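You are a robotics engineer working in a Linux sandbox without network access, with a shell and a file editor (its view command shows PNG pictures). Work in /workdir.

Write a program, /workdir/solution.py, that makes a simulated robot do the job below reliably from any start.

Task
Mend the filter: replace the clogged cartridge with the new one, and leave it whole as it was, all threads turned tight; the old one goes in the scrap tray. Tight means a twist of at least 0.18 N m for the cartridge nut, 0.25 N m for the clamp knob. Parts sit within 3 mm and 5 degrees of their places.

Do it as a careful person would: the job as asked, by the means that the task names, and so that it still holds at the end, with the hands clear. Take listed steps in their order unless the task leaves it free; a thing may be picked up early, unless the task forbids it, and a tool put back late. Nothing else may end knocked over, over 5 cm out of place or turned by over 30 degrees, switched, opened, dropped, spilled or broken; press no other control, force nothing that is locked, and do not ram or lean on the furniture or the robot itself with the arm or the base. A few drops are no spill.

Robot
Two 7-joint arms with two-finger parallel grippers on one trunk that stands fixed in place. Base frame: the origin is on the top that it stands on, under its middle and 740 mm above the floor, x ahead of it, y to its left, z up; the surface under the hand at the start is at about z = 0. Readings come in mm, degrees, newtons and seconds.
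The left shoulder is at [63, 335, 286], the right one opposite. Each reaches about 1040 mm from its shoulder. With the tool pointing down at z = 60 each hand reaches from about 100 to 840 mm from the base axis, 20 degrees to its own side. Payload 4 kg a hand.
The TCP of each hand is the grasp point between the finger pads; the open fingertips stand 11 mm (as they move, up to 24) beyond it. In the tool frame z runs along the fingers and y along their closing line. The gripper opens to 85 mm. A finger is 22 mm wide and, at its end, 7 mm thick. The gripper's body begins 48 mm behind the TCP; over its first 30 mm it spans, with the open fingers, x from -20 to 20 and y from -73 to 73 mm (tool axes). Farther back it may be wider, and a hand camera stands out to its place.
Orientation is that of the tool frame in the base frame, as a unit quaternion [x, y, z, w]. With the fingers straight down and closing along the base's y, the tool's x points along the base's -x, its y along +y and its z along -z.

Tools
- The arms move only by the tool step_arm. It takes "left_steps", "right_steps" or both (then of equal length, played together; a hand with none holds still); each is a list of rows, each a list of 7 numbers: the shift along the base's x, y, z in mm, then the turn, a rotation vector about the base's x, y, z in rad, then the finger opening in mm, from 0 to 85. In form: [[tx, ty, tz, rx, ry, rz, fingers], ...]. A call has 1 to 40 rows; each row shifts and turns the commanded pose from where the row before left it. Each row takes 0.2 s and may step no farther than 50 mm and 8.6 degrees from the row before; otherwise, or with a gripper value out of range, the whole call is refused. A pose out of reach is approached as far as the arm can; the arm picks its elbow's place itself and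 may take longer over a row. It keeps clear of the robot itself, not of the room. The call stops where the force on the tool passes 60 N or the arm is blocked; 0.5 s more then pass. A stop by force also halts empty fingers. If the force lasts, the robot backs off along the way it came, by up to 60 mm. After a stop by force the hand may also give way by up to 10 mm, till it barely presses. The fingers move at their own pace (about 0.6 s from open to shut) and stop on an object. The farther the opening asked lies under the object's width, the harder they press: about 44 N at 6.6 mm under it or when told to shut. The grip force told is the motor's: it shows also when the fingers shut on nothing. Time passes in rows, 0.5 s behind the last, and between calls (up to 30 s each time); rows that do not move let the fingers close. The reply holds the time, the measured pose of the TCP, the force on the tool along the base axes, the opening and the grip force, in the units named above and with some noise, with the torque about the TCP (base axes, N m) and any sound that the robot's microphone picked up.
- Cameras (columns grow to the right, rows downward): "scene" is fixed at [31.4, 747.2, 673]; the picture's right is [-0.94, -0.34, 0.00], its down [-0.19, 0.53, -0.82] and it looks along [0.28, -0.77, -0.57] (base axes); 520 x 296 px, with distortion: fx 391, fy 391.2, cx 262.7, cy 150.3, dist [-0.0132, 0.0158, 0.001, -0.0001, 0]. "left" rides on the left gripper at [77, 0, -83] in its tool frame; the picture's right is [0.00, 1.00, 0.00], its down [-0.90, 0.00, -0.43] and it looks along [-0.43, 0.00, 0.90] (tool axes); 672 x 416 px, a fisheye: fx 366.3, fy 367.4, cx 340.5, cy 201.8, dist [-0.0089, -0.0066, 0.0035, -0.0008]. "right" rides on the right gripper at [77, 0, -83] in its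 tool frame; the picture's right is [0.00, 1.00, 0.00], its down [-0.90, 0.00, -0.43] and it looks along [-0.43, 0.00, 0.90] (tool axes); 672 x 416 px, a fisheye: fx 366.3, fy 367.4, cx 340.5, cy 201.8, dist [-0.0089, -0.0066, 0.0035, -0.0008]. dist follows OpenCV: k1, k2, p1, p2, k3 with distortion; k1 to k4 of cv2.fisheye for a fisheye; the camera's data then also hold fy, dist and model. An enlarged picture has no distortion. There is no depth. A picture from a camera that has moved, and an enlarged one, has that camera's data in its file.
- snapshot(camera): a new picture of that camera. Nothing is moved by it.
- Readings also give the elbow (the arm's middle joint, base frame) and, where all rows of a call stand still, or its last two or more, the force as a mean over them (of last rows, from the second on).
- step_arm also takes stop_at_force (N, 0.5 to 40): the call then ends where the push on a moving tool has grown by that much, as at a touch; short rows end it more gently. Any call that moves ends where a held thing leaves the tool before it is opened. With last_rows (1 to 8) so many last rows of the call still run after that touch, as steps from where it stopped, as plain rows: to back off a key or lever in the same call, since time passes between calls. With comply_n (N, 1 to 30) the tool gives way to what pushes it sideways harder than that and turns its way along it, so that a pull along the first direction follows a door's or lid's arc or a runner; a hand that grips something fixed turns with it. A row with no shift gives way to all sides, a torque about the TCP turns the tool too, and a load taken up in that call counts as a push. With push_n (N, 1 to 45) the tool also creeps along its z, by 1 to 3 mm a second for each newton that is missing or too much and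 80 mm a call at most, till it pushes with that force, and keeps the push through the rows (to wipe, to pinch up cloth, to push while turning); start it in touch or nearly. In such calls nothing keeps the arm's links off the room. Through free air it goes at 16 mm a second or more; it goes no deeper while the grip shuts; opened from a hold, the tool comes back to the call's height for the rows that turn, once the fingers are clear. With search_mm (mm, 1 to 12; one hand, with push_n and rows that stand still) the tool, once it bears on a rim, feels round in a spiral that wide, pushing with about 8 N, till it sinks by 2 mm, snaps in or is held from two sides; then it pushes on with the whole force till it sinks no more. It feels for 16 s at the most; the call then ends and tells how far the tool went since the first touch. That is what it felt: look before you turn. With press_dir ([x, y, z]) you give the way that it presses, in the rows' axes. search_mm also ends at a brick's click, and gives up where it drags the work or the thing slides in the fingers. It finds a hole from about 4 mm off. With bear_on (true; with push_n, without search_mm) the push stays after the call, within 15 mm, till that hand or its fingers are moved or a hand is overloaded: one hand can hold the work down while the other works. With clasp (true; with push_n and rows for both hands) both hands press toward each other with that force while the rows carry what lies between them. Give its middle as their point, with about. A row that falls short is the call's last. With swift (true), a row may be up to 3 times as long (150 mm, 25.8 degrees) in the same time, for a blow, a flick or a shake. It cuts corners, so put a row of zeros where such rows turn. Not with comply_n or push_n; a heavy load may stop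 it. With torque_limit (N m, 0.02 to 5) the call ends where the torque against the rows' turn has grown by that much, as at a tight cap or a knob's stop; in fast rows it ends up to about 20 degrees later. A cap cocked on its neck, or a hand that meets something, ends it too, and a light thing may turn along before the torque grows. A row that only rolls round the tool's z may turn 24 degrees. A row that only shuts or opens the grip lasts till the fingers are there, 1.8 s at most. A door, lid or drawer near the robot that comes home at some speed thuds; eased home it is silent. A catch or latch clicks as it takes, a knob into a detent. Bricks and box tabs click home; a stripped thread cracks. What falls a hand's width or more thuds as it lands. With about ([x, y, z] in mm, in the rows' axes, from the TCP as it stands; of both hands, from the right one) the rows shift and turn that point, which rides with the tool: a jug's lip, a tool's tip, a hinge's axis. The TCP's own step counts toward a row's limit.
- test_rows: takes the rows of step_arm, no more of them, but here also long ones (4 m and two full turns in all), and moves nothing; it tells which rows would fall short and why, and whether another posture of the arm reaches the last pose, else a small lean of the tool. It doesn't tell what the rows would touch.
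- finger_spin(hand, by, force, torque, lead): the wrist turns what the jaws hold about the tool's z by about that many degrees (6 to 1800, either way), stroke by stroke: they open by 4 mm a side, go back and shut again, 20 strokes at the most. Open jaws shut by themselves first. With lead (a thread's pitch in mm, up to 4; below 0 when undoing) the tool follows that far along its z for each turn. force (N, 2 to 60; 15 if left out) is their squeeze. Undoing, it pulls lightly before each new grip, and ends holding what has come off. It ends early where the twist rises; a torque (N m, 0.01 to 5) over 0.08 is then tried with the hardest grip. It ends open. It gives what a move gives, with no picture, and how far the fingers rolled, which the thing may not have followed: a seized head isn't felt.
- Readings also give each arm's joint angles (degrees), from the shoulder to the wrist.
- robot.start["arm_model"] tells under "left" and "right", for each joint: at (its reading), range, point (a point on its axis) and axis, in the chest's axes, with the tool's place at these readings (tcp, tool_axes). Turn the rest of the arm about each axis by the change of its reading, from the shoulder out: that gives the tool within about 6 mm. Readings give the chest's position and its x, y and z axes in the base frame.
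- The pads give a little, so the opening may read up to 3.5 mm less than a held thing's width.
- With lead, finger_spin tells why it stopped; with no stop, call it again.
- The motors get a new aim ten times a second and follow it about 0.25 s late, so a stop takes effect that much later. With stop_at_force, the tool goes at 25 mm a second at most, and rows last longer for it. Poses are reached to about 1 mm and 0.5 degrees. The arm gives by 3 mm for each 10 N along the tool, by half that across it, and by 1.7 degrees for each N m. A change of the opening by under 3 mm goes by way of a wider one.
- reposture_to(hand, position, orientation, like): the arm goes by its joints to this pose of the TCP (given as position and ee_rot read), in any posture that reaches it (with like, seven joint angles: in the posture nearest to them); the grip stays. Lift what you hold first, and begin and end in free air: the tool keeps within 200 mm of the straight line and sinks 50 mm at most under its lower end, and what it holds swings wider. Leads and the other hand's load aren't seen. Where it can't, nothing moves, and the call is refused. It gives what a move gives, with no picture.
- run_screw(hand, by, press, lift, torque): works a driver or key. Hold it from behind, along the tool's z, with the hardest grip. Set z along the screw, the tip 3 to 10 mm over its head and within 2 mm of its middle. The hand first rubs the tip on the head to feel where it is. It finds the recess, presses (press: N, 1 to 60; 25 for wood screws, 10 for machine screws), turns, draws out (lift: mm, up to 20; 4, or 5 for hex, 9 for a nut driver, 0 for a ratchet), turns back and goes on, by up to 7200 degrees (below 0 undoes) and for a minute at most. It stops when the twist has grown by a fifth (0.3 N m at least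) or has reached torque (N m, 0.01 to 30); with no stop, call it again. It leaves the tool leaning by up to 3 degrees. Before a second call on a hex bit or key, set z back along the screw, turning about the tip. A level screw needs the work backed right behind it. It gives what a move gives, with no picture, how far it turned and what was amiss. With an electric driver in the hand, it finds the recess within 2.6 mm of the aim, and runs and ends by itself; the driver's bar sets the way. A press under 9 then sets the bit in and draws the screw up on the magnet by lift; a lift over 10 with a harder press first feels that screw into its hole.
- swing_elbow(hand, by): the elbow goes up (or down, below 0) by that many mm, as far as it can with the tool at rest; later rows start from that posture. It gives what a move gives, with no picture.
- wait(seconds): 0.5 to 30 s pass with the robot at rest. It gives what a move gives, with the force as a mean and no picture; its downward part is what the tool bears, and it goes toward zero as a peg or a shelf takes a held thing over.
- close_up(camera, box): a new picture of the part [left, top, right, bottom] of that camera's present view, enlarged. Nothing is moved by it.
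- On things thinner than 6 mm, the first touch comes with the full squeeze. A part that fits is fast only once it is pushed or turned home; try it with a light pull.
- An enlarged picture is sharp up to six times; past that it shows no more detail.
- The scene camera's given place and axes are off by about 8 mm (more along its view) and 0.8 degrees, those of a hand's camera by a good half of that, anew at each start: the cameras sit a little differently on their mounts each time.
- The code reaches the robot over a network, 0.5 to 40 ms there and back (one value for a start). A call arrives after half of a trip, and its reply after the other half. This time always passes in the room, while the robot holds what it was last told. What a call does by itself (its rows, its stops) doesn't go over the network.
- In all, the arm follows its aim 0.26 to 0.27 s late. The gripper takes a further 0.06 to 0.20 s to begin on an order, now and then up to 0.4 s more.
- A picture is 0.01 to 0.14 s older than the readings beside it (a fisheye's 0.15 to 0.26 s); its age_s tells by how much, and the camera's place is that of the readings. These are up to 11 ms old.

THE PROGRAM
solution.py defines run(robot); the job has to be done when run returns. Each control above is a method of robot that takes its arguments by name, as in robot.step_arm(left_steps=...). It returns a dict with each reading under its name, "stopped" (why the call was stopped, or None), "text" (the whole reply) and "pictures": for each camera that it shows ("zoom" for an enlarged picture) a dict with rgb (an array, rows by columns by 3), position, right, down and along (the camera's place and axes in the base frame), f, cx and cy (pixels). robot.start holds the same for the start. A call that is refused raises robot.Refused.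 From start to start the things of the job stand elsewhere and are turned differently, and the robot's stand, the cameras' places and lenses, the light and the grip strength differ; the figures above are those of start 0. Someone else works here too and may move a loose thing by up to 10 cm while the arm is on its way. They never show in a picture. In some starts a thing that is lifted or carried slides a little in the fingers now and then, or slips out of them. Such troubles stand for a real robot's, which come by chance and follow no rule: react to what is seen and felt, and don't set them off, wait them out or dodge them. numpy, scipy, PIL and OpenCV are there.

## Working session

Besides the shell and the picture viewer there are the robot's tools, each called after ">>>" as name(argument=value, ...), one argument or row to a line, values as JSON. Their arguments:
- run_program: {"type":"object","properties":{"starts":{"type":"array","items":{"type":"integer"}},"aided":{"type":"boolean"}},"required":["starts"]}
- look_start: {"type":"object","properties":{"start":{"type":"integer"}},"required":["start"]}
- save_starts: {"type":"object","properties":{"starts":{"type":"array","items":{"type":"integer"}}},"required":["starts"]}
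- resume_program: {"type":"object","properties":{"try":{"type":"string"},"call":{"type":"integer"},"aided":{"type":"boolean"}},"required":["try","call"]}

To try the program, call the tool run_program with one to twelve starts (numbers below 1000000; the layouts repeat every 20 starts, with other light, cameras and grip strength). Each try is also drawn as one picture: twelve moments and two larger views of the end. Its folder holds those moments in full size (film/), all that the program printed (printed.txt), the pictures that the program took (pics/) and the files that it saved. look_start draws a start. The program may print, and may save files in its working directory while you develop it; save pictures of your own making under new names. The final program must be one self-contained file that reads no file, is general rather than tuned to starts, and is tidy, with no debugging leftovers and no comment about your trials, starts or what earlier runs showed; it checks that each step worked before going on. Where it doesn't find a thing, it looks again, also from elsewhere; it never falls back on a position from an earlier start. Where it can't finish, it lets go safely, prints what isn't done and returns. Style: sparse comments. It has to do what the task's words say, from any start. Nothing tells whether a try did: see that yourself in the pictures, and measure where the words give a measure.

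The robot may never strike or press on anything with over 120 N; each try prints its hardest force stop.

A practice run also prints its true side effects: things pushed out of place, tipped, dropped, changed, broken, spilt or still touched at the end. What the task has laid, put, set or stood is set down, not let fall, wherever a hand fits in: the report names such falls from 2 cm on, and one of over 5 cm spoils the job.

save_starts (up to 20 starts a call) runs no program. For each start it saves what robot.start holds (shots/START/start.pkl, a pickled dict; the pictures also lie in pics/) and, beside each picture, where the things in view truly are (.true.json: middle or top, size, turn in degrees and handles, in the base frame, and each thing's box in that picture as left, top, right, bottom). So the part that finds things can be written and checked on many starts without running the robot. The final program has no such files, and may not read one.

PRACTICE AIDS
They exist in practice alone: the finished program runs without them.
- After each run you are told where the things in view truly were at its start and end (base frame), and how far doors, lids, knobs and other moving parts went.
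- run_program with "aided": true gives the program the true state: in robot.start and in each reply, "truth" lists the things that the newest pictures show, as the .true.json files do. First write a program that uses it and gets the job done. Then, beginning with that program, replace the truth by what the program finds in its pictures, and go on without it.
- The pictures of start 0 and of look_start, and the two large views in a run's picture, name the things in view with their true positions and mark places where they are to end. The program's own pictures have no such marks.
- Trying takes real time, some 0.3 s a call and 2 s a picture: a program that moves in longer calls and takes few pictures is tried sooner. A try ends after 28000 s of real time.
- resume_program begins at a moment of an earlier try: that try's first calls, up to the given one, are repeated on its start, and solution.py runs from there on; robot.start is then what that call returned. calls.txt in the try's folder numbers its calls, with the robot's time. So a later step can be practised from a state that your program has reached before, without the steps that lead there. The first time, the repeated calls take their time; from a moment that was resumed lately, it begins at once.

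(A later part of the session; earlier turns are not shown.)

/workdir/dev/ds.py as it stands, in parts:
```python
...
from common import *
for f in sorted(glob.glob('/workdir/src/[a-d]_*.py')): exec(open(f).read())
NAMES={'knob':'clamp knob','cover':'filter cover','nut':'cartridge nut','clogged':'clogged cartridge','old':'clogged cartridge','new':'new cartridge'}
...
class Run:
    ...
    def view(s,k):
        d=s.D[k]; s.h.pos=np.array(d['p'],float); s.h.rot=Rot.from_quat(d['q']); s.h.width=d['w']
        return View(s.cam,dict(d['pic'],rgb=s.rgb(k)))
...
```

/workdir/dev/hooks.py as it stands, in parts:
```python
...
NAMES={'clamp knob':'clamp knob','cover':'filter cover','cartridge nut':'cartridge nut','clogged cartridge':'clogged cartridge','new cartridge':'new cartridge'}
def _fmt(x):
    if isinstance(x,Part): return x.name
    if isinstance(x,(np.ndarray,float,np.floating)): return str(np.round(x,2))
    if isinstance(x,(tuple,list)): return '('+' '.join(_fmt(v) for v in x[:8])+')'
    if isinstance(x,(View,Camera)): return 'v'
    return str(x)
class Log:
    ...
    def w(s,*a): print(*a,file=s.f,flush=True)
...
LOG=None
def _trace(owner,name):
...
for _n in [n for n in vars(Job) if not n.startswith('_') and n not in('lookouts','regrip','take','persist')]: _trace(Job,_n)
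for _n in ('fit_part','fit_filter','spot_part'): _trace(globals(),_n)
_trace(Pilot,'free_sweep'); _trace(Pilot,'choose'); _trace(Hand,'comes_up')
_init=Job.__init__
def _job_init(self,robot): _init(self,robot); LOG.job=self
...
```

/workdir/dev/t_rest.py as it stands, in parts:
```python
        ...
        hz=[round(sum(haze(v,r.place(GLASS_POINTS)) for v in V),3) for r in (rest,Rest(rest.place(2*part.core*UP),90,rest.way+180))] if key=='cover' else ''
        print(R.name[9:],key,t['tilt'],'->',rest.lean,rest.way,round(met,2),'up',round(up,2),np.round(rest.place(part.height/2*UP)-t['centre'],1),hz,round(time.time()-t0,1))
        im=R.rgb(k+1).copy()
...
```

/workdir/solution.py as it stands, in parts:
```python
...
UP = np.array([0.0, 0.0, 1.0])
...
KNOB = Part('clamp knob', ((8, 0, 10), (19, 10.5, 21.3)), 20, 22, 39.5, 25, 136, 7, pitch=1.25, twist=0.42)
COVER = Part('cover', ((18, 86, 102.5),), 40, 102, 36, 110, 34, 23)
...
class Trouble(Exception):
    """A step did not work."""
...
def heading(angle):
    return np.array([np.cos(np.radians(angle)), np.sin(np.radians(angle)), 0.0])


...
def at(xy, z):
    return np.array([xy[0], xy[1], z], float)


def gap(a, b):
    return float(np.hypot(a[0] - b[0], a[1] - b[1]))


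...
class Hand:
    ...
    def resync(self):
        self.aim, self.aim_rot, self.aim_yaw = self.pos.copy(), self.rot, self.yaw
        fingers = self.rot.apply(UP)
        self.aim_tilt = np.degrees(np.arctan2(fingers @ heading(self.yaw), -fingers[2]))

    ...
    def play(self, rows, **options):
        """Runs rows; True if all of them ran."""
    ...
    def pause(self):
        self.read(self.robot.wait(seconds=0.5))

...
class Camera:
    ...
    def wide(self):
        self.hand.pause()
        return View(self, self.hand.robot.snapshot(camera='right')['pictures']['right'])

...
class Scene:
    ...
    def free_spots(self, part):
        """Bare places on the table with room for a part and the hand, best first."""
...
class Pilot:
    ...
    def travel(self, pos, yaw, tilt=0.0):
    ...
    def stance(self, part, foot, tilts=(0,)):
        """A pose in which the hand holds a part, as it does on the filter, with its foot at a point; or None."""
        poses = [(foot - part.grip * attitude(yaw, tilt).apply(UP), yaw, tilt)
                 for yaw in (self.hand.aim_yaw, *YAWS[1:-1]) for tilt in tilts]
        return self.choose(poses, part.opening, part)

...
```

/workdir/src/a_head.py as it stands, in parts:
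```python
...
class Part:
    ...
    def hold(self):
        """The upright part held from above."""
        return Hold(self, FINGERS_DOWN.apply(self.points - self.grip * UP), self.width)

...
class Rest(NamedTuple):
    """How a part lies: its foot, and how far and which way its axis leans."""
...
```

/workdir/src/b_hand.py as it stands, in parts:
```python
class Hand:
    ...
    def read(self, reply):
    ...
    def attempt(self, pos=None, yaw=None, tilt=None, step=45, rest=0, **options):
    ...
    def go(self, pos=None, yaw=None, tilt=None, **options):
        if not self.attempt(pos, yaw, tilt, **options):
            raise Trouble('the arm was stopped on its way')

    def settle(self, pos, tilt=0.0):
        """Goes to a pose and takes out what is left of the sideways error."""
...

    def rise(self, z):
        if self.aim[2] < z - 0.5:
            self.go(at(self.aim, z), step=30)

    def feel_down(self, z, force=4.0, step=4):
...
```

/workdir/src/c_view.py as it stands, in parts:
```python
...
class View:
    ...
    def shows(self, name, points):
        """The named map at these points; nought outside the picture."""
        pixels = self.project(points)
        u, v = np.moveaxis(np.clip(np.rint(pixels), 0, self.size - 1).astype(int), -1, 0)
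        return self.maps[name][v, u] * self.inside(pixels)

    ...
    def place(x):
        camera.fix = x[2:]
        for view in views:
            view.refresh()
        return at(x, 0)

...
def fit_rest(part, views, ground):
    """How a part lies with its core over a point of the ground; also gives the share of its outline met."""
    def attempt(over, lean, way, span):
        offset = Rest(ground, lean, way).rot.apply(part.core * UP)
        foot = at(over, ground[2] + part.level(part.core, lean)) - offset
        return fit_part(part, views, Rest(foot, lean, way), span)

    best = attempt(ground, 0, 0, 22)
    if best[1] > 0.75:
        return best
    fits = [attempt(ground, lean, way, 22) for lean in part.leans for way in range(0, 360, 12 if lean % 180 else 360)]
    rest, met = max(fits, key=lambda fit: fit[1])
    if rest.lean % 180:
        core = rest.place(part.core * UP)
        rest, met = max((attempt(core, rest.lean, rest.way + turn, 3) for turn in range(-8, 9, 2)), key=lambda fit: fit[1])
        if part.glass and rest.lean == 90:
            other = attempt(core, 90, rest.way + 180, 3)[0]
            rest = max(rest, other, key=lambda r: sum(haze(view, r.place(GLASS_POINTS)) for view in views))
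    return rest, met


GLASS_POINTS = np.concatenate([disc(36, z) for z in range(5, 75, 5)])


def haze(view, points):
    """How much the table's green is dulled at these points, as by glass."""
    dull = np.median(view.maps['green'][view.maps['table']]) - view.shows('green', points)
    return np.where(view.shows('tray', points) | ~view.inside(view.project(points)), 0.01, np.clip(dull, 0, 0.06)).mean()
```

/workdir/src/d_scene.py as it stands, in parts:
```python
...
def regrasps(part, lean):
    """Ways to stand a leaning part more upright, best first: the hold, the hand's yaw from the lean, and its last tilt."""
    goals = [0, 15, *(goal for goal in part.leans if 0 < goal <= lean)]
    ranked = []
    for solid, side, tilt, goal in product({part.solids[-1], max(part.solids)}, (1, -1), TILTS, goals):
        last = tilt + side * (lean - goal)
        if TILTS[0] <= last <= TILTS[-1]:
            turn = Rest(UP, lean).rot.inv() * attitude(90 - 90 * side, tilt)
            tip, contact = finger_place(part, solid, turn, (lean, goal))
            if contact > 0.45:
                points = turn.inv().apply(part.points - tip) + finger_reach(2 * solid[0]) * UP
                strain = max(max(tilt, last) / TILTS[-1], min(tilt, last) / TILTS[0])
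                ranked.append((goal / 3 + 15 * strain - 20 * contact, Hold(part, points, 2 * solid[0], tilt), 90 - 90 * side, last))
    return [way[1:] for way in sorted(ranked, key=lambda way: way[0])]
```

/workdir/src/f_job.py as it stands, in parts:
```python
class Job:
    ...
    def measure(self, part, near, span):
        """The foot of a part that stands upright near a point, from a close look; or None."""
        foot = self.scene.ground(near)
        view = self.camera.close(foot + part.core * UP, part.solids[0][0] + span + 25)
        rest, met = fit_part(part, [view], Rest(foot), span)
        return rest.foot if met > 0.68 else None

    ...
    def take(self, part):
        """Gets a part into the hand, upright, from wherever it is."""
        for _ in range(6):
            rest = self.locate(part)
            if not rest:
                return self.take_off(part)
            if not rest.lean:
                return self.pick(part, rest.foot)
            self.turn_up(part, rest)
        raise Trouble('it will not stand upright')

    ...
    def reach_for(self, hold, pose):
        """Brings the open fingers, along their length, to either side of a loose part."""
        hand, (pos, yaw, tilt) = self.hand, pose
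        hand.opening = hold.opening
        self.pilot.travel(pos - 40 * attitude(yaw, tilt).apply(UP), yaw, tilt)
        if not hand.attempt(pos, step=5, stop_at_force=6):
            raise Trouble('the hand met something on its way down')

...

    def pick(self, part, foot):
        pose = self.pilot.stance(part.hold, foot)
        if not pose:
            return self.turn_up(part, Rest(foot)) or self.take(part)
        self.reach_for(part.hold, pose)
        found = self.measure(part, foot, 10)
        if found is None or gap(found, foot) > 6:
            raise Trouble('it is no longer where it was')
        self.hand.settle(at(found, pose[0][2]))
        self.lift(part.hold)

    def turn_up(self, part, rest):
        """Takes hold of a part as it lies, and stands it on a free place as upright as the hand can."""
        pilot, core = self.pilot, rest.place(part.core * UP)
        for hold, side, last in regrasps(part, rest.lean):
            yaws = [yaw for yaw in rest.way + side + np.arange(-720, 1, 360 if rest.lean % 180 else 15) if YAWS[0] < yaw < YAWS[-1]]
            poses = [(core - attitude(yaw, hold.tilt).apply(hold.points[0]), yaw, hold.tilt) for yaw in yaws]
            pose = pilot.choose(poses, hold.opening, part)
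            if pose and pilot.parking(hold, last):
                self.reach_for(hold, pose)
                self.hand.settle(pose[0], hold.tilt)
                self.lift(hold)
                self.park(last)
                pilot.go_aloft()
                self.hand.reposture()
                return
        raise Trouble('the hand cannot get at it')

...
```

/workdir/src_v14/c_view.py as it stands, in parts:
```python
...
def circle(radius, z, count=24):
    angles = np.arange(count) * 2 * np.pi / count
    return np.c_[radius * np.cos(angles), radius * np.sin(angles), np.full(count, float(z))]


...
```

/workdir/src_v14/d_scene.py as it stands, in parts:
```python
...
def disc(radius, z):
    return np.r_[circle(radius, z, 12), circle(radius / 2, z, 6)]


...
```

```bash
cd /workdir && python - <<'EOF'
def sub(path, old, new):
    s=open(path).read(); assert s.count(old)==1,(path,old,s.count(old)); open(path,'w').write(s.replace(old,new))
b='src/b_hand.py'
sub(b,'''    def rise(self, z):
        if self.aim[2] < z - 0.5:
            self.go(at(self.aim, z), step=30)
''','''    def back_off(self):
        """Draws the open fingers back along their length, then up."""
        self.attempt(self.aim - 45 * self.aim_rot.apply(UP), step=25)
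        self.attempt(self.aim + 45 * UP)
''')
c='src/c_view.py'
sub(c,'''        return fit_part(part, views, Rest(foot, lean, way), span)
''','''        rest, met = fit_part(part, views, Rest(foot, lean, way), span)
        top = rest.place(circle(6.5, part.height))
        brass_up = part is KNOB and not lean and all(view.shows('dark', top).mean() < 0.3 for view in views)
        return rest, 0 if brass_up else met
''')
sub(c,'''GLASS_POINTS = np.concatenate([disc(36, z) for z in range(5, 75, 5)])


def haze(view, points):
    """How much the table's green is dulled at these points, as by glass."""
''','''def haze(view, rest):
    """How much the table's green is dulled where the cover's glass would be."""
    points = rest.place(np.vstack([disc(36, z) for z in range(5, 75, 5)]))
''')
sub(c,'sum(haze(view, r.place(GLASS_POINTS)) for view in views))','sum(haze(view, r) for view in views))')
d='src/d_scene.py'
sub(d,"goals = [0, 15, *(goal for goal in part.leans if 0 < goal <= lean)]","goals = [goal for goal in (15, *part.leans) if goal <= lean]")
f='src/f_job.py'
sub(f,'''            if not rest.lean:
                return self.pick(part, rest.foot)
            self.turn_up(part, rest)
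''','''            pose = not rest.lean and self.pilot.stance(part.hold, rest.foot)
            if pose:
                return self.pick(part, pose)
            self.stand_anew(part, rest)
''')
sub(f,'''    def pick(self, part, foot):
        pose = self.pilot.stance(part.hold, foot)
        if not pose:
            return self.turn_up(part, Rest(foot)) or self.take(part)
        self.reach_for(part.hold, pose)
        found = self.measure(part, foot, 10)
        if found is None or gap(found, foot) > 6:
            raise Trouble('it is no longer where it was')
        self.hand.settle(at(found, pose[0][2]))
''','''    def pick(self, part, pose):
        self.reach_for(part.hold, pose)
        foot = self.measure(part, pose[0], 10)
        if foot is None or gap(foot, pose[0]) > 6:
            raise Trouble('it is no longer where it was')
        self.hand.settle(at(foot, pose[0][2]))
''')
sub(f,'def turn_up(self, part, rest):','def stand_anew(self, part, rest):')
h='dev/hooks.py'
sub(h,"    if isinstance(x,Part): return x.name\n","    if isinstance(x,Part): return x.name\n    if isinstance(x,Hold): return f'[{x.part.name} w{x.width} t{x.tilt}]'\n")
sub(h,"for _n in ('fit_part','fit_filter','spot_part')","for _n in ('fit_rest','fit_filter','spot_part')")
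sub(h,"_trace(Hand,'comes_up')","_trace(Pilot,'route'); _trace(Hand,'comes_up')")
sub(h,"_init=Job.__init__","""_fit_part=fit_part
def fit_part(*a,**k):
    r=_fit_part(*a,**k)
    if not any(s.startswith('fit_rest') for s in LOG.stack): LOG.w('  # fit_part',a[0].name,_fmt(r))
    return r
_init=Job.__init__""")
sub(h,"for v in x[:8])","for v in x[:12])")
EOF
sed -i 's/r.place(GLASS_POINTS)/r/; /KIND/d; s/\.lean,rest.way,round/.lean,rest.way,round/' dev/t_rest.py; sed -i "s#/workdir/src/\[a-d\]_#/workdir/src/[a-f]_#" dev/ds.py; python dev/t_rest.py; cat src/[a-f]_*.py dev/hooks.py > solution.py; python -c "import solution"
```

```text
1 cover 141 -> 141 116 0.88 up 0.13 [ 1.3 -0.1  0.4] [np.float32(0.085), np.float32(0.062)] 4.6
1 nut 180 -> 180 0 1.0 up 0.22 [-0.2  0.3  0. ]  3.7
14 knob 180 -> 180 0 0.66 up 0.58 [-0.5 -0.6 -0.3]  6.9
14 cover 90 -> 90 52 0.62 up 0.14 [-1.5  0.3  0. ] [np.float32(0.116), np.float32(0.015)] 4.6
17 knob 180 -> 180 0 0.7 up 0.67 [ 0.8 -0.5 -0.3]  7.2
17 cover 90 -> 90 254 0.78 up 0.18 [ 0.9 -0.4  0. ] [np.float32(0.119), np.float32(0.013)] 5.1
4 knob 180 -> 180 0 0.72 up 0.55 [ 0.7  0.2 -0.3]  7.4
4 cover 90 -> 90 136 0.91 up 0.08 [0.6 0.1 0. ] [np.float32(0.101), np.float32(0.018)] 5.2
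6 knob 180 -> 180 0 0.74 up 0.55 [ 1.  -0.3 -0.3]  7.2
6 cover 90 -> 90 232 0.64 up 0.15 [0.5 0.3 1. ] [np.float32(0.115), np.float32(0.031)] 4.9
6 clogged 90 -> 90 74 0.68 up 0.22 [0.2 0.5 0. ]  3.7
```

>>> run_program(
  starts=[2,5,10,15],
  aided=true,
)

```text
start 2: the program ran to its end; ended at 865 s after 608 calls; force stops 0; side effects: none; picture: runs/016_start2/film.png
truly, at the start (base frame, mm): new cartridge middle [30.0, 162.0, 28.0], turned 155.0 degrees; filter cover middle [235.0, 150.0, 85.0], turned -90.0 degrees; cartridge nut middle [235.0, 150.0, 98.0], turned -90.0 degrees; clamp knob middle [235.0, 150.0, 147.0], turned -90.0 degrees; clogged cartridge middle [235.0, 150.0, 62.0], turned -90.0 degrees; scrap top [361.0, -148.0, 4.0], turned -95.0 degrees; leaflet middle [503.0, 176.0, 133.0], turned -100.0 degrees; scrap tray middle [361.0, -148.0, 20.0], turned -95.0 degrees
truly, at the end (base frame, mm): new cartridge middle [234.0, 150.0, 62.0], turned 155.0 degrees; filter cover middle [235.0, 150.0, 85.0], turned -90.0 degrees; cartridge nut middle [235.0, 150.0, 98.0], turned 76.0 degrees; clamp knob middle [235.0, 150.0, 147.0], turned 102.0 degrees; clogged cartridge middle [360.0, -144.0, 32.0], turned -90.0 degrees; scrap top [361.0, -148.0, 4.0], turned -95.0 degrees; scrap tray middle [361.0, -148.0, 20.0], turned -95.0 degrees; leaflet middle [503.0, 176.0, 133.0], turned -100.0 degrees
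The filter is mended.
t 864.8 cpu 35

start 5: the program ran to its end; ended at 1159 s after 924 calls; force stops 0; side effects: none; picture: runs/016_start5/film.png
truly, at the start (base frame, mm): new cartridge middle [226.0, 83.0, 28.0], turned -81.0 degrees; filter cover middle [135.0, 200.0, 85.0], turned -90.0 degrees; cartridge nut middle [135.0, 200.0, 98.0], turned -90.0 degrees; clamp knob middle [135.0, 200.0, 147.0], turned -90.0 degrees; clogged cartridge middle [135.0, 200.0, 62.0], turned -90.0 degrees; scrap top [104.0, -152.0, 4.0], turned -105.0 degrees; leaflet middle [462.0, 90.0, 133.0], turned -97.0 degrees; scrap tray middle [104.0, -152.0, 20.0], turned -105.0 degrees
truly, at the end (base frame, mm): new cartridge middle [135.0, 201.0, 62.0], turned -81.0 degrees; filter cover middle [134.0, 200.0, 85.0], turned -136.0 degrees; cartridge nut middle [135.0, 200.0, 98.0], turned 123.0 degrees; clamp knob middle [135.0, 200.0, 147.0], turned 64.0 degrees; clogged cartridge middle [104.0, -137.0, 32.0], turned -80.0 degrees; scrap top [104.0, -152.0, 4.0], turned -105.0 degrees; leaflet middle [462.0, 90.0, 133.0], turned -97.0 degrees; scrap tray middle [104.0, -152.0, 20.0], turned -105.0 degrees
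cover: it slipped out of the fingers
cover: it is no longer where it was
The filter is mended.
t 1159.4 cpu 54

start 10: the program ran to its end; ended at 932 s after 664 calls; force stops 0; side effects: none; picture: runs/016_start10/film.png
truly, at the start (base frame, mm): new cartridge middle [144.0, 96.0, 28.0], turned 146.0 degrees; filter cover middle [285.0, 200.0, 85.0], turned -90.0 degrees; cartridge nut middle [285.0, 200.0, 98.0], turned -90.0 degrees; clamp knob middle [285.0, 200.0, 147.0], turned -90.0 degrees; clogged cartridge middle [285.0, 200.0, 62.0], turned -90.0 degrees; scrap top [205.0, -160.0, 4.0], turned -60.0 degrees; leaflet middle [537.0, 145.0, 133.0], turned -99.0 degrees
truly, at the end (base frame, mm): new cartridge middle [285.0, 200.0, 62.0], turned 147.0 degrees; filter cover middle [286.0, 199.0, 85.0], turned -91.0 degrees; cartridge nut middle [285.0, 200.0, 98.0], turned -112.0 degrees; clamp knob middle [285.0, 200.0, 147.0], turned -139.0 degrees; clogged cartridge middle [225.0, -140.0, 32.0], turned -91.0 degrees; scrap top [205.0, -159.0, 4.0], turned -60.0 degrees; scrap tray middle [205.0, -159.0, 20.0], turned -60.0 degrees; leaflet middle [537.0, 145.0, 133.0], turned -99.0 degrees
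cover: it is no longer where it was
The filter is mended.
t 932.2 cpu 45

start 15: the program ran to its end; ended at 870 s after 637 calls; force stops 0; side effects: none; picture: runs/016_start15/film.png
truly, at the start (base frame, mm): new cartridge middle [333.0, -15.0, 28.0], turned 72.0 degrees; filter cover middle [285.0, 150.0, 85.0], turned -90.0 degrees; cartridge nut middle [285.0, 150.0, 98.0], turned -90.0 degrees; clamp knob middle [285.0, 150.0, 147.0], turned -90.0 degrees; clogged cartridge middle [285.0, 150.0, 62.0], turned -90.0 degrees; scrap top [232.0, -167.0, 4.0], turned -123.0 degrees; leaflet middle [610.0, 119.0, 133.0], turned -93.0 degrees; scrap tray middle [232.0, -167.0, 20.0], turned -123.0 degrees
truly, at the end (base frame, mm): new cartridge middle [284.0, 150.0, 62.0], turned 72.0 degrees; filter cover middle [284.0, 150.0, 85.0], turned -90.0 degrees; cartridge nut middle [285.0, 150.0, 98.0], turned -87.0 degrees; clamp knob middle [285.0, 150.0, 147.0], turned 12.0 degrees; clogged cartridge middle [243.0, -156.0, 32.0], turned -90.0 degrees; scrap top [232.0, -167.0, 4.0], turned -123.0 degrees; scrap tray middle [232.0, -167.0, 20.0], turned -123.0 degrees; leaflet middle [610.0, 119.0, 133.0], turned -93.0 degrees
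cover: it slipped out of the fingers
The filter is mended.
t 870.0 cpu 35
```

```bash
cd /workdir && cat > dev/lg.py <<'EOF'
import sys,re
# lg.py run 'start regex' nlines [occurrence] [width]
L=open(f'/workdir/runs/{sys.argv[1]}/log.txt').read().split('\n')
ks=[k for k,l in enumerate(L) if re.search(sys.argv[2],l)]
k=ks[int(sys.argv[4]) if len(sys.argv)>4 else 0]
w=int(sys.argv[5]) if len(sys.argv)>5 else 170
n=int(sys.argv[3]); sel=L[k:k+n] if n>0 else L[max(0,k+n):k+2]
for l in sel:
    if ' wait ' in l or 'every row is in' in l: continue
    l=re.sub(r' gf [\d.-]+','',l); l=re.sub(r'step_a ','',l); l=re.sub(r'\s+',' ',l)
    print(l[:w])
EOF
python dev/lg.py 016_start10 '> set_down' 36 3 230; echo; python dev/lg.py 016_start5 'slipped' -14 0 230;  echo; python dev/lg.py 016_start15 'slipped' -14 0 230
```

```text
 > set_down ([ 224.15 -138.65 71.81] 65.0 -7.0)
 # route [ 224.15 -138.65 126.81] 65.0 = (([283.01 198.95 225.98] 65.0 0.0) ([269.93 123.93 225.98] 65.0 -1.56) ([269.93 123.93 203.88] 65.0 -1.56) ([266.66 105.18 203.88] 65.0 -1.94) ([266.66 105.18 163.88] 65.0 -1.94) ([ 224.15 
238 1 378.0 p [285.1, 200.2, 224.4] yaw 64.9 F [-0.3, -0.7, 0.0] T -0.03 w 53.5
239 5 379.6 p [273.6, 124.2, 225.2] yaw 65.0 F [0.0, 0.0, -0.9] T 0.01 w 53.5
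240 2 380.5 p [273.7, 124.2, 202.3] yaw 64.9 F [0.5, -0.1, -0.8] T 0.02 w 53.5
241 2 381.4 p [270.2, 105.7, 202.4] yaw 64.8 F [0.0, 0.1, 0.0] T -0.02 w 53.5
242 3 382.5 p [269.4, 105.5, 162.1] yaw 64.8 F [-0.6, 0.0, -0.5] T 0.0 w 53.5
243 16 386.3 p [227.0, -136.6, 163.1] yaw 65.0 F [-0.5, 1.2, -0.6] T 0.02 w 53.5
244 3 387.4 p [226.6, -137.4, 126.3] yaw 65.0 F [-0.2, 0.0, 1.1] T 0.04 w 53.5
245 16 391.1 p [226.2, -136.8, 70.5] yaw 65.0 F [0.5, -0.7, 0.6] T -0.01 w 53.5 stopped in row 16 (right hand): the force on the tool changed by as much as was asked; the commanded pose now lies on the row's line, as far along as 
246 1 392.2 p [226.2, -136.8, 70.5] yaw 65.0 F [-0.18, -0.02, -0.05] T -0.04 w 83.0
247 2 393.2 p [227.8, -131.5, 114.8] yaw 65.0 F [0.0, 0.0, -0.7] T -0.02 w 83.0
248 1 393.9 p [227.1, -132.3, 158.3] yaw 65.1 F [-0.5, 0.2, 0.5] T 0.0 w 83.0
 > measure clogged cartridge [ 224.29 -141.27 34.88] 22
250 close_up 9 measure clogged cartridge [([225.0, -140.0, 32.0], 0)]
 # fit_part clogged cartridge (([ 224.97 -140.11 4. ] 0.0 0.0) 1.0)
 # measure clogged cartridge [ 224.29 -14 = [ 224.97 -140.11 4. ]
 > lies_in_tray clogged cartridge
252 close_up 10 lies_in_tray clogged cartridge [([225.0, -140.0, 32.0], 0)]
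 # lies_in_tray clogged cartridge = True
 > fit new cartridge
 > locate new cartridge
253 1 397.4 p [226.9, -131.9, 158.4] yaw 65.0 F [-0.18, -0.17, -0.09] T -0.04 w 84.9
 > inspect new cartridge [146. 100. 27.75]
 # route [146. 100. 200.] 60.0 0.0 = (([146. 100. 160.16] 65.0 0.0) ([146. 100. 160.16] 60.0 0.0) ([146. 100. 200.] 60.0 0.0))
 # choose (([146. 100. 200.] -300.0 0) ( = ([146. 100. 200.] 60.0 0.0)
 # route [146. 100. 200.] 60.0 0.0 = (([146. 100. 160.16] 65.0 0.0) ([146. 100. 160.16] 60.0 0.0) ([146. 100. 200.] 60.0 0.0))
257 6 400.9 p [145.2, 100.5, 158.5] yaw 64.8 F [-0.5, -0.2, 0.0] T 0.03 w 84.9
258 1 401.6 p [145.6, 100.5, 159.4] yaw 60.0 F [-0.8, 0.2, -0.8] T 0.0 w 84.9
259 1 402.4 p [146.3, 99.6, 197.1] yaw 60.1 F [0.5, -0.9, 0.7] T 0.03 w 84.9

176 1 222.1 p [151.4, 122.2, 169.5] yaw -115.0 F [0.5, 0.2, 0.1] T -0.01 w 64.3
177 1 222.8 p [147.2, 142.3, 169.6] yaw -115.1 F [-0.1, 1.0, 0.1] T 0.0 w 64.3
178 1 223.6 p [146.5, 143.0, 176.7] yaw -115.0 F [-0.1, 0.8, 0.2] T -0.02 w 64.3
179 2 224.5 p [137.1, 199.7, 174.2] yaw -115.0 F [-0.5, -0.2, 0.4] T -0.02 w 64.3
180 1 225.3 p [137.0, 199.5, 184.6] yaw -115.0 F [-0.7, -0.2, 0.6] T -0.02 w 64.3
181 9 227.6 p [135.9, 200.5, 144.5] yaw -115.0 F [0.4, 0.0, 0.1] T 0.03 w 64.3
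182 2 228.5 p [135.9, 200.6, 144.8] yaw -115.0 F [-0.06, 0.15, 0.09] T -0.02 w 64.3
183 2 229.5 p [135.9, 200.6, 144.8] yaw -115.0 F [-0.7, 0.2, 0.0] T 0.01 w 64.3
184 2 230.4 p [135.6, 199.4, 143.7] yaw -115.0 F [0.4, 0.0, -0.4] T 0.02 w 64.3
185 2 231.3 p [135.5, 199.5, 143.7] yaw -115.0 F [0.3, -0.4, -0.2] T 0.04 w 64.3
186 2 232.3 p [134.7, 200.9, 143.7] yaw -115.0 F [-0.4, 0.3, -0.3] T -0.01 w 64.3
187 1 233.9 p [134.7, 200.8, 143.7] yaw -115.0 F [-0.03, 0.25, 0.06] T -0.02 w 35.4
 > lift_off cover
188 11 235.8 p [132.9, 200.2, 209.7] yaw -115.0 F [0.1, 0.5, 2.1] T -0.03 w 0.0 stopped in row 7 (right hand): the held thing left the tool; the commanded pose is now the measured one
 ! lift_off it slipped out of the fingers
 ! take_off it slipped out of the fingers

 > park 
 # route [ 430. -190. 110.] 30.0 0.0 = (([284.32 150.43 271. ] 30.0 0.0) ([322.66 60.84 271. ] 30.0 0.0) ([322.66 60.84 208. ] 30.0 0.0) ([ 391.66 -100.41 208. ] 30.0 0.0) ([ 391.66 -100.41 168. ] 30.0 0.0) ([ 430. -190. 168.] 30.
 # choose (([ 430. -190. 110.] 30.0 0) = ([ 430. -190. 110.] 30.0 0.0)
 > set_down ([ 430. -190. 110.] 30.0 0.0)
 # route [ 430. -190. 165.] 30.0 0.0 = (([284.32 150.43 271. ] 30.0 0.0) ([322.66 60.84 271. ] 30.0 0.0) ([322.66 60.84 208. ] 30.0 0.0) ([ 391.66 -100.41 208. ] 30.0 0.0) ([ 391.66 -100.41 168. ] 30.0 0.0) ([ 430. -190. 168.] 30.
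145 1 204.0 p [285.5, 150.6, 270.2] yaw 30.2 F [-0.1, 0.5, -1.7] T -0.02 w 36.0
146 7 205.9 p [323.4, 61.3, 271.3] yaw 30.2 F [-0.5, 0.4, -0.4] T 0.02 w 36.0
147 4 207.2 p [324.7, 60.8, 206.1] yaw 30.2 F [-0.1, -1.5, -1.3] T -0.01 w 36.0
148 11 210.0 p [391.3, -100.2, 207.4] yaw 30.2 F [-1.2, 0.1, -1.5] T -0.02 w 36.0
149 3 211.1 p [392.3, -100.2, 168.2] yaw 30.2 F [0.3, 0.4, -0.4] T -0.01 w 36.0
150 7 213.2 p [426.7, -180.2, 167.3] yaw 30.2 F [0.3, -0.3, 0.5] T 0.0 w 0.1 stopped in row 7 (right hand): the held thing left the tool; the commanded pose is now the measured one
 ! set_down it slipped out of the fingers
 ! park it slipped out of the fingers
```

```bash
cd /workdir && grep -h -E '^  (>|!|# (fit_rest|spot|height|lies))' runs/016_start5/log.txt | cut -c1-150 | sed -n 8,100p
```

```text
  > lift_off clamp knob
  > park 
  > set_down ([175. -10.  25.] -115.0 0.0)
  > remove cover
  > locate cover
  > take_off cover
  > lift_off cover
  ! lift_off it slipped out of the fingers
  ! take_off it slipped out of the fingers
  ! remove it slipped out of the fingers
  > let_go 
  > remove cover
  > locate cover
  > height_on_filter cover
  # height_on_filter cover = 0.49
  > take_off cover
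  > lift_off cover
  > park 
  > set_down ([ 445. -265.  110.] -265.0 0.0)
  > remove cartridge nut
  > locate cartridge nut
  > take_off cartridge nut
  > unscrew cartridge nut [135.16 199.94 118.5 ]
  > lift_off cartridge nut
  > park 
  > set_down ([265.  245.   29.5] -115.0 0.0)
  > scrap clogged cartridge
  > locate clogged cartridge
  > locate clogged cartridge
  > take_off clogged cartridge
  > lift_off clogged cartridge
  > set_down ([ 107.07 -123.6    73.6 ] -105.0 14.0)
  > measure clogged cartridge [ 104.09 -133.83   37.45] 22
  > lies_in_tray clogged cartridge
  # lies_in_tray clogged cartridge = True
  > fit new cartridge
  > locate new cartridge
  > inspect new cartridge [224.    82.    27.75]
  # fit_rest new cartridge (v v) [224.  82. = (([226.26  83.38  -0.  ] 0 0) 0.95)
  > pick new cartridge ([226.26  83.38  65.  ] -195.0 0.0)
  > reach_for [new cartridge w54 t0.0] ([226.26  83.38  65.  ] -195.0 0.0)
  > measure new cartridge [226.26  83.38  65.  ] 10
  > lift [new cartridge w54 t0.0]
  > put_on new cartridge
  > height_on_filter new cartridge
  # height_on_filter new cartridge = 0.37
  > fit cartridge nut
  > locate cartridge nut
  > inspect cartridge nut [265.13 243.92  10.75]
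  # fit_rest cartridge nut (v v) [265.13 24 = (([264.42 243.33   0.  ] 0 0) 1.0)
  > pick cartridge nut ([264.42 243.33  29.5 ] -225.0 0.0)
  > reach_for [cartridge nut w29.5 t0.0] ([264.42 243.33  29.5 ] -225.0 0.0)
  > measure cartridge nut [264.42 243.33  29.5 ] 10
  > lift [cartridge nut w29.5 t0.0]
  > put_on cartridge nut
  > screw cartridge nut
  > height_on_filter cartridge nut
  # height_on_filter cartridge nut = 1.28
  > fit cover
  > locate cover
  > inspect cover [ 445.32 -267.48   94.25]
  # fit_rest cover (v v) [ 445.32 -267.48   = (([ 445.15 -265.98    0.  ] 0 0) 1.0)
  > pick cover ([ 445.15 -265.98  110.  ] -210.0 0.0)
  > reach_for [cover w36 t0.0] ([ 445.15 -265.98  110.  ] -210.0 0.0)
  > measure cover [ 445.15 -265.98  110.  ] 10
  ! pick it is no longer where it was
  ! fit it is no longer where it was
  > let_go 
  > fit cover
  > locate cover
  > inspect cover [ 445.15 -265.98   94.25]
  # fit_rest cover (v v) [ 445.15 -265.98   = (([ 445.78 -341.49   40.  ] 90 90) 0.11)
  # spot_part cover (v v v v) (0 90 141) = ((0.98 [176.  -8.   0.]) (0.86 [ 392. -242.    0.]) (0.48 [  20. -194.    0.]) (0.38 [ 122. -128.    0.]) (
  > inspect cover [ 392. -242.    0.]
  # fit_rest cover (v v) [ 392. -242.    0. = (([ 388.59 -239.63    0.  ] 0 0) 1.0)
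  > pick cover ([ 388.59 -239.63  110.  ] -75.0 0.0)
  > reach_for [cover w36 t0.0] ([ 388.59 -239.63  110.  ] -75.0 0.0)
  > measure cover [ 388.59 -239.63  110.  ] 10
  > lift [cover w36 t0.0]
  > put_on cover
  > height_on_filter cover
  # height_on_filter cover = 0.44
  > fit clamp knob
  > locate clamp knob
  > inspect clamp knob [175.27  -8.38  15.9 ]
  # fit_rest clamp knob (v v) [175.27  -8.3 = (([174.76  -8.6    0.  ] 0 0) 0.83)
  > pick clamp knob ([174.76  -8.6   25.  ] -240.0 0.0)
  > reach_for [clamp knob w39.5 t0.0] ([174.76  -8.6   25.  ] -240.0 0.0)
  > measure clamp knob [174.76  -8.6   25.  ] 10
  > lift [clamp knob w39.5 t0.0]
  > put_on clamp knob
  > screw clamp knob
  > height_on_filter clamp knob
```

```bash
cd /workdir && cat > dev/x_slip.py <<'EOF'


_rng = None
_done = {}
def _drop(job, part):
    global _rng
    hand, scene, pilot = job.hand, job.scene, job.pilot
    _rng = _rng or np.random.default_rng(int(abs(job.robot.start['right_position'][1]) * 10) + SEED)
    if _done.get(part, 0) >= 3: return
    _done[part] = _done.get(part, 0) + 1
    spots = scene.free_spots(part)
    spot = spots[int(_rng.integers(0, min(len(spots), 25)))]
    tilt = float(_rng.choice([-45, -60])) if part is not COVER else -30.0
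    pose = pilot.stance(hand.hold, spot + 90 * UP, (tilt,))
    if not pose: return
    pilot.travel(*pose)
    way = heading(pose[1])
    opening = hand.hold.width + 8.0
    rows = [[*map(float, way * 15), 0.0, 0.0, 0.0, 0.0 if k < 1 else opening] for k in range(4)]
    hand.hold = None; hand.opening = opening
    hand.play(rows); hand.resync(); hand.pause(); hand.pause()
    LOG.stack.append('drop ' + part.name); job.camera.wide(); LOG.stack.pop()
    t = LOG.T[NAMES[part.name]]
    print('DROP', part.name, 'tilt', t['tilt'], t['centre'])
    if t['tilt'] > 5: _done[part] = 9
    raise Trouble('dropped on purpose')
SEED = 0
_put_on = Job.put_on
def put_on(self, part):
    _drop(self, part)
    _put_on(self, part)
Job.put_on = put_on
EOF
cat src/[a-f]_*.py dev/hooks.py dev/x_slip.py > solution.py; python -c "import solution"
```

```text
(no output)
```

>>> run_program(
  starts=[18,0,6,14],
  aided=true,
)

```text
start 18: the program ran to its end; ended at 1681 s after 1488 calls; force stops 0; side effects: none; picture: runs/017_start18/film.png
truly, at the start (base frame, mm): new cartridge middle [271.0, 35.0, 28.0], turned -57.0 degrees; filter cover middle [285.0, 200.0, 85.0], turned -90.0 degrees; cartridge nut middle [285.0, 200.0, 98.0], turned -90.0 degrees; clamp knob middle [285.0, 200.0, 147.0], turned -90.0 degrees; clogged cartridge middle [285.0, 200.0, 62.0], turned -90.0 degrees; scrap top [349.0, -158.0, 4.0], turned -93.0 degrees; scrap tray middle [349.0, -158.0, 20.0], turned -93.0 degrees; leaflet middle [587.0, 150.0, 133.0], turned -95.0 degrees
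truly, at the end (base frame, mm): new cartridge middle [285.0, 201.0, 62.0], turned -80.0 degrees; filter cover middle [285.0, 201.0, 85.0], turned -128.0 degrees; cartridge nut middle [285.0, 200.0, 98.0], turned 172.0 degrees; clamp knob middle [174.0, 96.0, 11.0], turned -104.0 degrees; clogged cartridge middle [355.0, -161.0, 32.0], turned -60.0 degrees; scrap top [349.0, -158.0, 4.0], turned -93.0 degrees; scrap tray middle [349.0, -158.0, 20.0], turned -93.0 degrees; leaflet middle [587.0, 150.0, 133.0], turned -95.0 degrees
cover: the arm was stopped on its way
DROP new cartridge tilt 0 [337.0, 19.0, 28.0]
new cartridge: dropped on purpose
DROP new cartridge tilt 0 [271.0, 24.0, 28.0]
new cartridge: dropped on purpose
DROP new cartridge tilt 0 [308.0, 4.0, 28.0]
new cartridge: dropped on purpose
DROP cartridge nut tilt 180 [302.0, -62.0, 9.0]
cartridge nut: dropped on purpose
DROP cover tilt 90 [319.0, 11.0, 40.0]
cover: dropped on purpose
DROP clamp knob tilt 0 [250.0, 50.0, 11.0]
clamp knob: dropped on purpose
DROP clamp knob tilt 180 [114.0, 176.0, 11.0]
clamp knob: dropped on purpose
clamp knob: the arm was stopped on its way
clamp knob: the arm was stopped on its way
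clamp knob: the arm was stopped on its way
clamp knob: the arm was stopped on its way
clamp knob: the arm was stopped on its way
Stopped: the clamp knob keeps giving trouble. Not done: fit the clamp knob
t 1680.8 cpu 182

start 0: the program ran to its end; ended at 2728 s after 2171 calls; force stops 0; side effects: none; picture: runs/017_start0/film.png
truly, at the start (base frame, mm): new cartridge middle [217.0, 23.0, 28.0], turned 171.0 degrees; filter cover middle [285.0, 200.0, 85.0], turned -90.0 degrees; cartridge nut middle [285.0, 200.0, 98.0], turned -90.0 degrees; clamp knob middle [285.0, 200.0, 147.0], turned -90.0 degrees; clogged cartridge middle [285.0, 200.0, 62.0], turned -90.0 degrees; scrap top [328.0, -177.0, 4.0], turned -64.0 degrees; scrap tray middle [328.0, -177.0, 20.0], turned -64.0 degrees; leaflet middle [583.0, 206.0, 133.0], turned -83.0 degrees
truly, at the end (base frame, mm): new cartridge middle [285.0, 201.0, 62.0], turned -161.0 degrees; filter cover middle [285.0, 201.0, 85.0], turned -85.0 degrees; cartridge nut middle [285.0, 200.0, 98.0], turned -72.0 degrees; clamp knob middle [183.0, 92.0, 20.0], turned 30.0 degrees; clogged cartridge middle [330.0, -175.0, 32.0], turned -90.0 degrees; scrap top [328.0, -177.0, 4.0], turned -64.0 degrees; scrap tray middle [328.0, -177.0, 20.0], turned -64.0 degrees
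DROP new cartridge tilt 0 [235.0, 67.0, 28.0]
new cartridge: dropped on purpose
DROP new cartridge tilt 0 [235.0, -51.0, 28.0]
new cartridge: dropped on purpose
DROP new cartridge tilt 0 [211.0, 48.0, 28.0]
new cartridge: dropped on purpose
DROP cartridge nut tilt 0 [169.0, -82.0, 9.0]
cartridge nut: dropped on purpose
DROP cartridge nut tilt 180 [226.0, -12.0, 9.0]
cartridge nut: dropped on purpose
DROP cover tilt 90 [235.0, 40.0, 40.0]
cover: dropped on purpose
DROP clamp knob tilt 180 [276.0, -74.0, 11.0]
clamp knob: dropped on purpose
clamp knob: it is nowhere to be seen
clamp knob: it is nowhere to be seen
clamp knob: it is nowhere to be seen
clamp knob: it is nowhere to be seen
clamp knob: it is nowhere to be seen
clamp knob: it is nowhere to be seen
Stopped: the clamp knob keeps giving trouble. Not done: fit the clamp knob
t 2727.5 cpu 728

start 6: the program ran to its end; ended at 551 s after 571 calls; force stops 0; side effects: none; picture: runs/017_start6/film.png
truly, at the start (base frame, mm): new cartridge middle [357.0, 65.0, 28.0], turned 178.0 degrees; filter cover middle [285.0, 200.0, 85.0], turned -90.0 degrees; cartridge nut middle [285.0, 200.0, 98.0], turned -90.0 degrees; clamp knob middle [285.0, 200.0, 147.0], turned -90.0 degrees; clogged cartridge middle [285.0, 200.0, 62.0], turned -90.0 degrees; scrap top [178.0, -110.0, 4.0], turned -107.0 degrees; leaflet middle [563.0, 243.0, 133.0], turned -100.0 degrees; scrap tray middle [178.0, -110.0, 20.0], turned -107.0 degrees
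truly, at the end (base frame, mm): new cartridge middle [422.0, -224.0, 28.0], turned -132.0 degrees; filter cover middle [386.0, -85.0, 51.0], turned -90.0 degrees; cartridge nut middle [251.0, 35.0, 9.0], turned -32.0 degrees; clamp knob middle [175.0, 95.0, 11.0], turned -31.0 degrees; clogged cartridge middle [191.0, -101.0, 32.0], turned -90.0 degrees; scrap top [178.0, -110.0, 4.0], turned -107.0 degrees; leaflet middle [563.0, 243.0, 133.0], turned -100.0 degrees; scrap tray middle [178.0, -110.0, 20.0], turned -107.0 degrees
DROP new cartridge tilt 0 [457.0, -217.0, 28.0]
new cartridge: dropped on purpose
DROP new cartridge tilt 0 [422.0, -224.0, 28.0]
new cartridge: dropped on purpose
new cartridge: the arm has no way there
new cartridge: the arm has no way there
new cartridge: the arm has no way there
new cartridge: the arm has no way there
new cartridge: the arm has no way there
Stopped: the new cartridge keeps giving trouble. Not done: fit the new cartridge, fit the cartridge nut, fit the cover, fit the clamp knob
t 546.5 cpu 35

start 14: the program ran to its end; ended at 2689 s after 2200 calls; force stops 0; side effects: none; picture: runs/017_start14/film.png
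truly, at the start (base frame, mm): new cartridge middle [93.0, 152.0, 28.0], turned 104.0 degrees; filter cover middle [285.0, 200.0, 85.0], turned -90.0 degrees; cartridge nut middle [285.0, 200.0, 98.0], turned -90.0 degrees; clamp knob middle [285.0, 200.0, 147.0], turned -90.0 degrees; clogged cartridge middle [285.0, 200.0, 62.0], turned -90.0 degrees; scrap top [213.0, -146.0, 4.0], turned -126.0 degrees; leaflet middle [585.0, 293.0, 133.0], turned -101.0 degrees; scrap tray middle [213.0, -146.0, 20.0], turned -126.0 degrees
truly, at the end (base frame, mm): new cartridge middle [285.0, 201.0, 62.0], turned 34.0 degrees; filter cover middle [286.0, 200.0, 85.0], turned -89.0 degrees; cartridge nut middle [285.0, 200.0, 98.0], turned -7.0 degrees; clamp knob middle [305.0, 49.0, 19.0], turned -76.0 degrees; clogged cartridge middle [219.0, -136.0, 32.0], turned -91.0 degrees; scrap top [213.0, -145.0, 4.0], turned -126.0 degrees; scrap tray middle [213.0, -145.0, 20.0], turned -126.0 degrees
DROP new cartridge tilt 0 [477.0, -107.0, 28.0]
new cartridge: dropped on purpose
DROP new cartridge tilt 0 [490.0, -88.0, 28.0]
new cartridge: dropped on purpose
DROP new cartridge tilt 0 [462.0, -125.0, 28.0]
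new cartridge: dropped on purpose
DROP cartridge nut tilt 180 [404.0, -134.0, 9.0]
cartridge nut: dropped on purpose
DROP cover tilt 0 [446.0, -92.0, 51.0]
cover: dropped on purpose
cover: it slipped out of the fingers
DROP cover tilt 0 [378.0, -46.0, 51.0]
cover: dropped on purpose
DROP cover tilt 0 [197.0, 84.0, 51.0]
cover: dropped on purpose
DROP clamp knob tilt 180 [272.0, -23.0, 11.0]
clamp knob: dropped on purpose
clamp knob: the fingers did not close on it
clamp knob: it is nowhere to be seen
clamp knob: it is nowhere to be seen
clamp knob: it is nowhere to be seen
clamp knob: it is nowhere to be seen
clamp knob: it is nowhere to be seen
Stopped: the clamp knob keeps giving trouble. Not done: fit the clamp knob
t 2689.2 cpu 676
```

```bash
cd /workdir && python dev/lg.py 017_start18 '! .*stopped on its way' -7 0 420; echo; python dev/lg.py 017_start18 '> stand_anew clamp' 1 0 ; grep -n -E '^  (>|!|# (fit_rest|spot|height|lies))' runs/017_start18/log.txt | tail -42 | cut -c1-140 | head -24; python dev/lg.py 017_start18 '! let_go' -5 0 420
```

```text
 # route [ 505. -310. 165.] 60.0 0.0 = (([283.9 200.83 271. ] 65.0 0.0) ([323.38 109.61 271. ] 65.0 0.0) ([323.38 109.61 208. ] 65.0 0.0) ([362.86 18.39 208. ] 65.0 0.0) ([362.86 18.39 168. ] 65.0 0.0) ([ 505. -310. 168.] 65.0 0.0) ([ 505. -310. 168.] 60.0 0.0) ([ 505. -310. 165.] 60.0 0.0))
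145 1 203.2 p [286.5, 201.1, 270.1] yaw 65.0 F [0.4, -0.6, -1.1] T -0.01 w 35.7
146 7 205.3 p [323.9, 108.6, 270.0] yaw 65.0 F [-0.5, 0.3, -1.1] T 0.01 w 35.7
147 4 206.8 p [324.0, 109.7, 207.5] yaw 65.0 F [0.7, -0.3, -0.8] T 0.01 w 35.7
148 7 208.7 p [363.6, 20.1, 207.0] yaw 65.0 F [0.5, 0.0, -0.8] T 0.02 w 35.7
149 3 209.8 p [363.0, 19.1, 167.1] yaw 65.1 F [0.3, 0.6, -1.0] T 0.01 w 35.7
150 23 215.0 p [503.5, -306.3, 165.7] yaw 64.5 F [-0.1, 0.0, -1.5] T -0.01 w 35.7 right hand out of reach, approached as far as the arm can: row 23 (row 23: joint 6, 7 at its end (1 is at the shoulder); short by 4.0 mm and 0.0 degrees)
 ! set_down the arm was stopped on its way
 ! park the arm was stopped on its way

 > stand_anew clamp knob ([113.46 175.55 21.3 ] 180 0)
1939:  > park 35.0
1944:  > set_down ([159.09 104.18  31.29] -30.0 35.0)
1951:  ! set_down the arm was stopped on its way
1952:  ! park the arm was stopped on its way
1953:  ! stand_anew the arm was stopped on its way
1954:  ! fit the arm was stopped on its way
1955:  > let_go 
1956:  > park -55.0
1961:  > set_down ([181.14  84.36  23.77] -60.0 -55.0)
1973:  > fit clamp knob
1974:  > locate clamp knob
1976:  > inspect clamp knob [176.23  95.15   5.44]
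1997:  # fit_rest clamp knob (v v) [176.23  95.1 = (([174.14  94.88  21.3 ] 180 0) 0.79)
2000:  > stand_anew clamp knob ([174.14  94.88  21.3 ] 180 0)
2019:  > reach_for [clamp knob w38 t-55.0] ([180.29  84.24  23.77] -60.0 -55.0)
2032:  > lift [clamp knob w38 t-55.0]
2035:  > park 35.0
2040:  > set_down ([159.09 104.18  31.29] -30.0 35.0)
2047:  ! set_down the arm was stopped on its way
2048:  ! park the arm was stopped on its way
2049:  ! stand_anew the arm was stopped on its way
2050:  ! fit the arm was stopped on its way
2051:  > let_go 
2052:  > park -55.0Traceback (most recent call last):
  File "/workdir/dev/lg.py", line 5, in <module>
    k=ks[int(sys.argv[4]) if len(sys.argv)>4 else 0]
      ~~^^^^^^^^^^^^^^^^^^^^^^^^^^^^^^^^^^^^^^^^^^^^
IndexError: list index out of range
```

```bash
cd /workdir && python dev/lg.py 017_start6 'no way there' -48 0 260 | grep -v -E '^[0-9]+ test_rows' | tail -12; python dev/lg.py 017_start6 'no way there' -24 0 260 | head -8; grep -n -E '^  (>|!|# (fit_rest|spot|height|lies))' runs/017_start6/log.txt | tail -40 | head -12 | cut -c1-140
```

```text
357 1 503.2 p [315.4, -155.7, 199.9] yaw 149.9 F [-0.4, -0.2, 0.5] T 0.0 w 85.2
358 8 505.4 p [284.7, 199.6, 198.8] yaw 150.5 F [0.2, 0.2, -0.3] T -0.01 w 85.2
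359 12 510.0 p [285.9, 199.0, 199.9] yaw 55.4 F [-0.1, -0.5, -0.1] T -0.01 w 85.2
361 close_up 25 height_on_filter new cartridge [([422.0, -224.0, 28.0], 0)]
362 7 514.3 p [284.6, 198.4, 199.3] yaw 104.8 F [0.6, -1.0, 0.3] T -0.02 w 85.2 right hand out of reach, approached as far as the arm can: row 3 (row 3: joint 6, 7 at its end (1 is at the shoulder); short by 1.0 mm and 15.0 degrees)
364 close_up 26 height_on_filter new cartridge [([422.0, -224.0, 28.0], 0)]
 # fit_part new cartridge (([285.19 200.97 32.16] 0.0 0.0) 0.12)
 # fit_part new cartridge (([285.39 202.56 41.46] 0.0 0.0) 0.14)
 # height_on_filter new cartridge = None
365 1 516.3 p [284.6, 198.4, 199.3] yaw 104.8 F [0.33, 0.2, 0.1] T -0.01 w 85.2
 ! locate the arm has no way there
 ! fit the arm has no way there
 # fit_part new cartridge (([285.39 202.56 41.46] 0.0 0.0) 0.14)
 # height_on_filter new cartridge = None
365 1 516.3 p [284.6, 198.4, 199.3] yaw 104.8 F [0.33, 0.2, 0.1] T -0.01 w 85.2
366 test_rows right hand would fall short: row 3, 4, 5 (row 3: joint 6, 7 at its end (1 is at the shoulder); short by 1.0 mm and 5.0 degrees; another posture of the
367 test_rows right hand would fall short: row 3, 4, 5 (row 3: joint 6, 7 at its end (1 is at the shoulder); short by 1.0 mm and 5.0 degrees; another posture of the
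368 test_rows right hand would fall short: row 3, 4, 5 (row 3: joint 6, 7 at its end (1 is at the shoulder); short by 1.0 mm and 5.0 degrees; another posture of the
369 test_rows right hand would fall short: row 2, 3, 4, 5, 6 (row 2: joint 6, 7 at its end (1 is at the shoulder); short by 1.0 mm and 25.0 degrees; another posture
370 test_rows right hand would fall short: row 2, 3, 4, 5, 6 (row 2: joint 6, 7 at its end (1 is at the shoulder); short by 1.0 mm and 25.0 degrees; another posture
476:  ! fit dropped on purpose
477:  > let_go 
481:  > fit new cartridge
482:  > locate new cartridge
484:  > height_on_filter new cartridge
497:  # height_on_filter new cartridge = None
520:  ! locate the arm has no way there
521:  ! fit the arm has no way there
522:  > let_go 
523:  > fit new cartridge
524:  > locate new cartridge
526:  > height_on_filter new cartridge
```

```bash
cd /workdir && python dev/lg.py 017_start6 '> put_on new' 60 1 330 | grep -v '# route\|# choose' | head -40;  sed -n 2040,2047p runs/017_start18/log.txt | cut -c1-420; grep -c . runs/017_start6/calls.txt; sed -n 340,346p runs/017_start6/calls.txt | cut -c1-250
```

```text
  > set_down ([159.09 104.18  31.29] -30.0 35.0)
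1407 test_rows every row is in reach
  # route [159.09 104.18  86.29] -30.0 3 = (([179.34  83.87  97.26] -60.0 -55.0) ([159.09 104.18  97.26] -60.0 0.0) ([159.09 104.18  97.26] -30.0 0.0) ([159.09 104.18  97.26] -30.0 35.0) ([159.09 104.18  86.29] -30.0 35.0))
1408 step_a 3 1602.7 p [181.1, 84.4, 97.7] yaw -59.9 F [0.1, 0.5, -0.7] T -0.01 w 38.8 gf 36.3
1409 step_a 7 1605.4 p [159.4, 104.0, 97.3] yaw -59.8 F [0.1, 0.5, -0.5] T 0.02 w 38.8 gf 37.0
1410 step_a 2 1606.3 p [159.6, 103.5, 97.7] yaw -29.8 F [-0.1, 0.7, -0.2] T -0.02 w 38.8 gf 36.4
1411 step_a 5 1607.5 p [159.4, 104.3, 98.5] yaw -29.9 F [-0.7, -0.4, -0.3] T -0.01 w 38.8 gf 36.5 right hand out of reach, approached as far as the arm can: row 3 (row 3: the arm would meet the robot's body; short by 0.0 mm and 3.0 degrees)
  ! set_down the arm was stopped on its way
571
340 480.8 s test_rows
341 481.6 s test_rows
342 482.4 s test_rows
343 483.4 s step_arm
344 485.5 s step_arm
345 492.3 s step_arm
346 493.2 s step_armTraceback (most recent call last):
  File "/workdir/dev/lg.py", line 5, in <module>
    k=ks[int(sys.argv[4]) if len(sys.argv)>4 else 0]
      ~~^^^^^^^^^^^^^^^^^^^^^^^^^^^^^^^^^^^^^^^^^^^^
IndexError: list index out of range
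```

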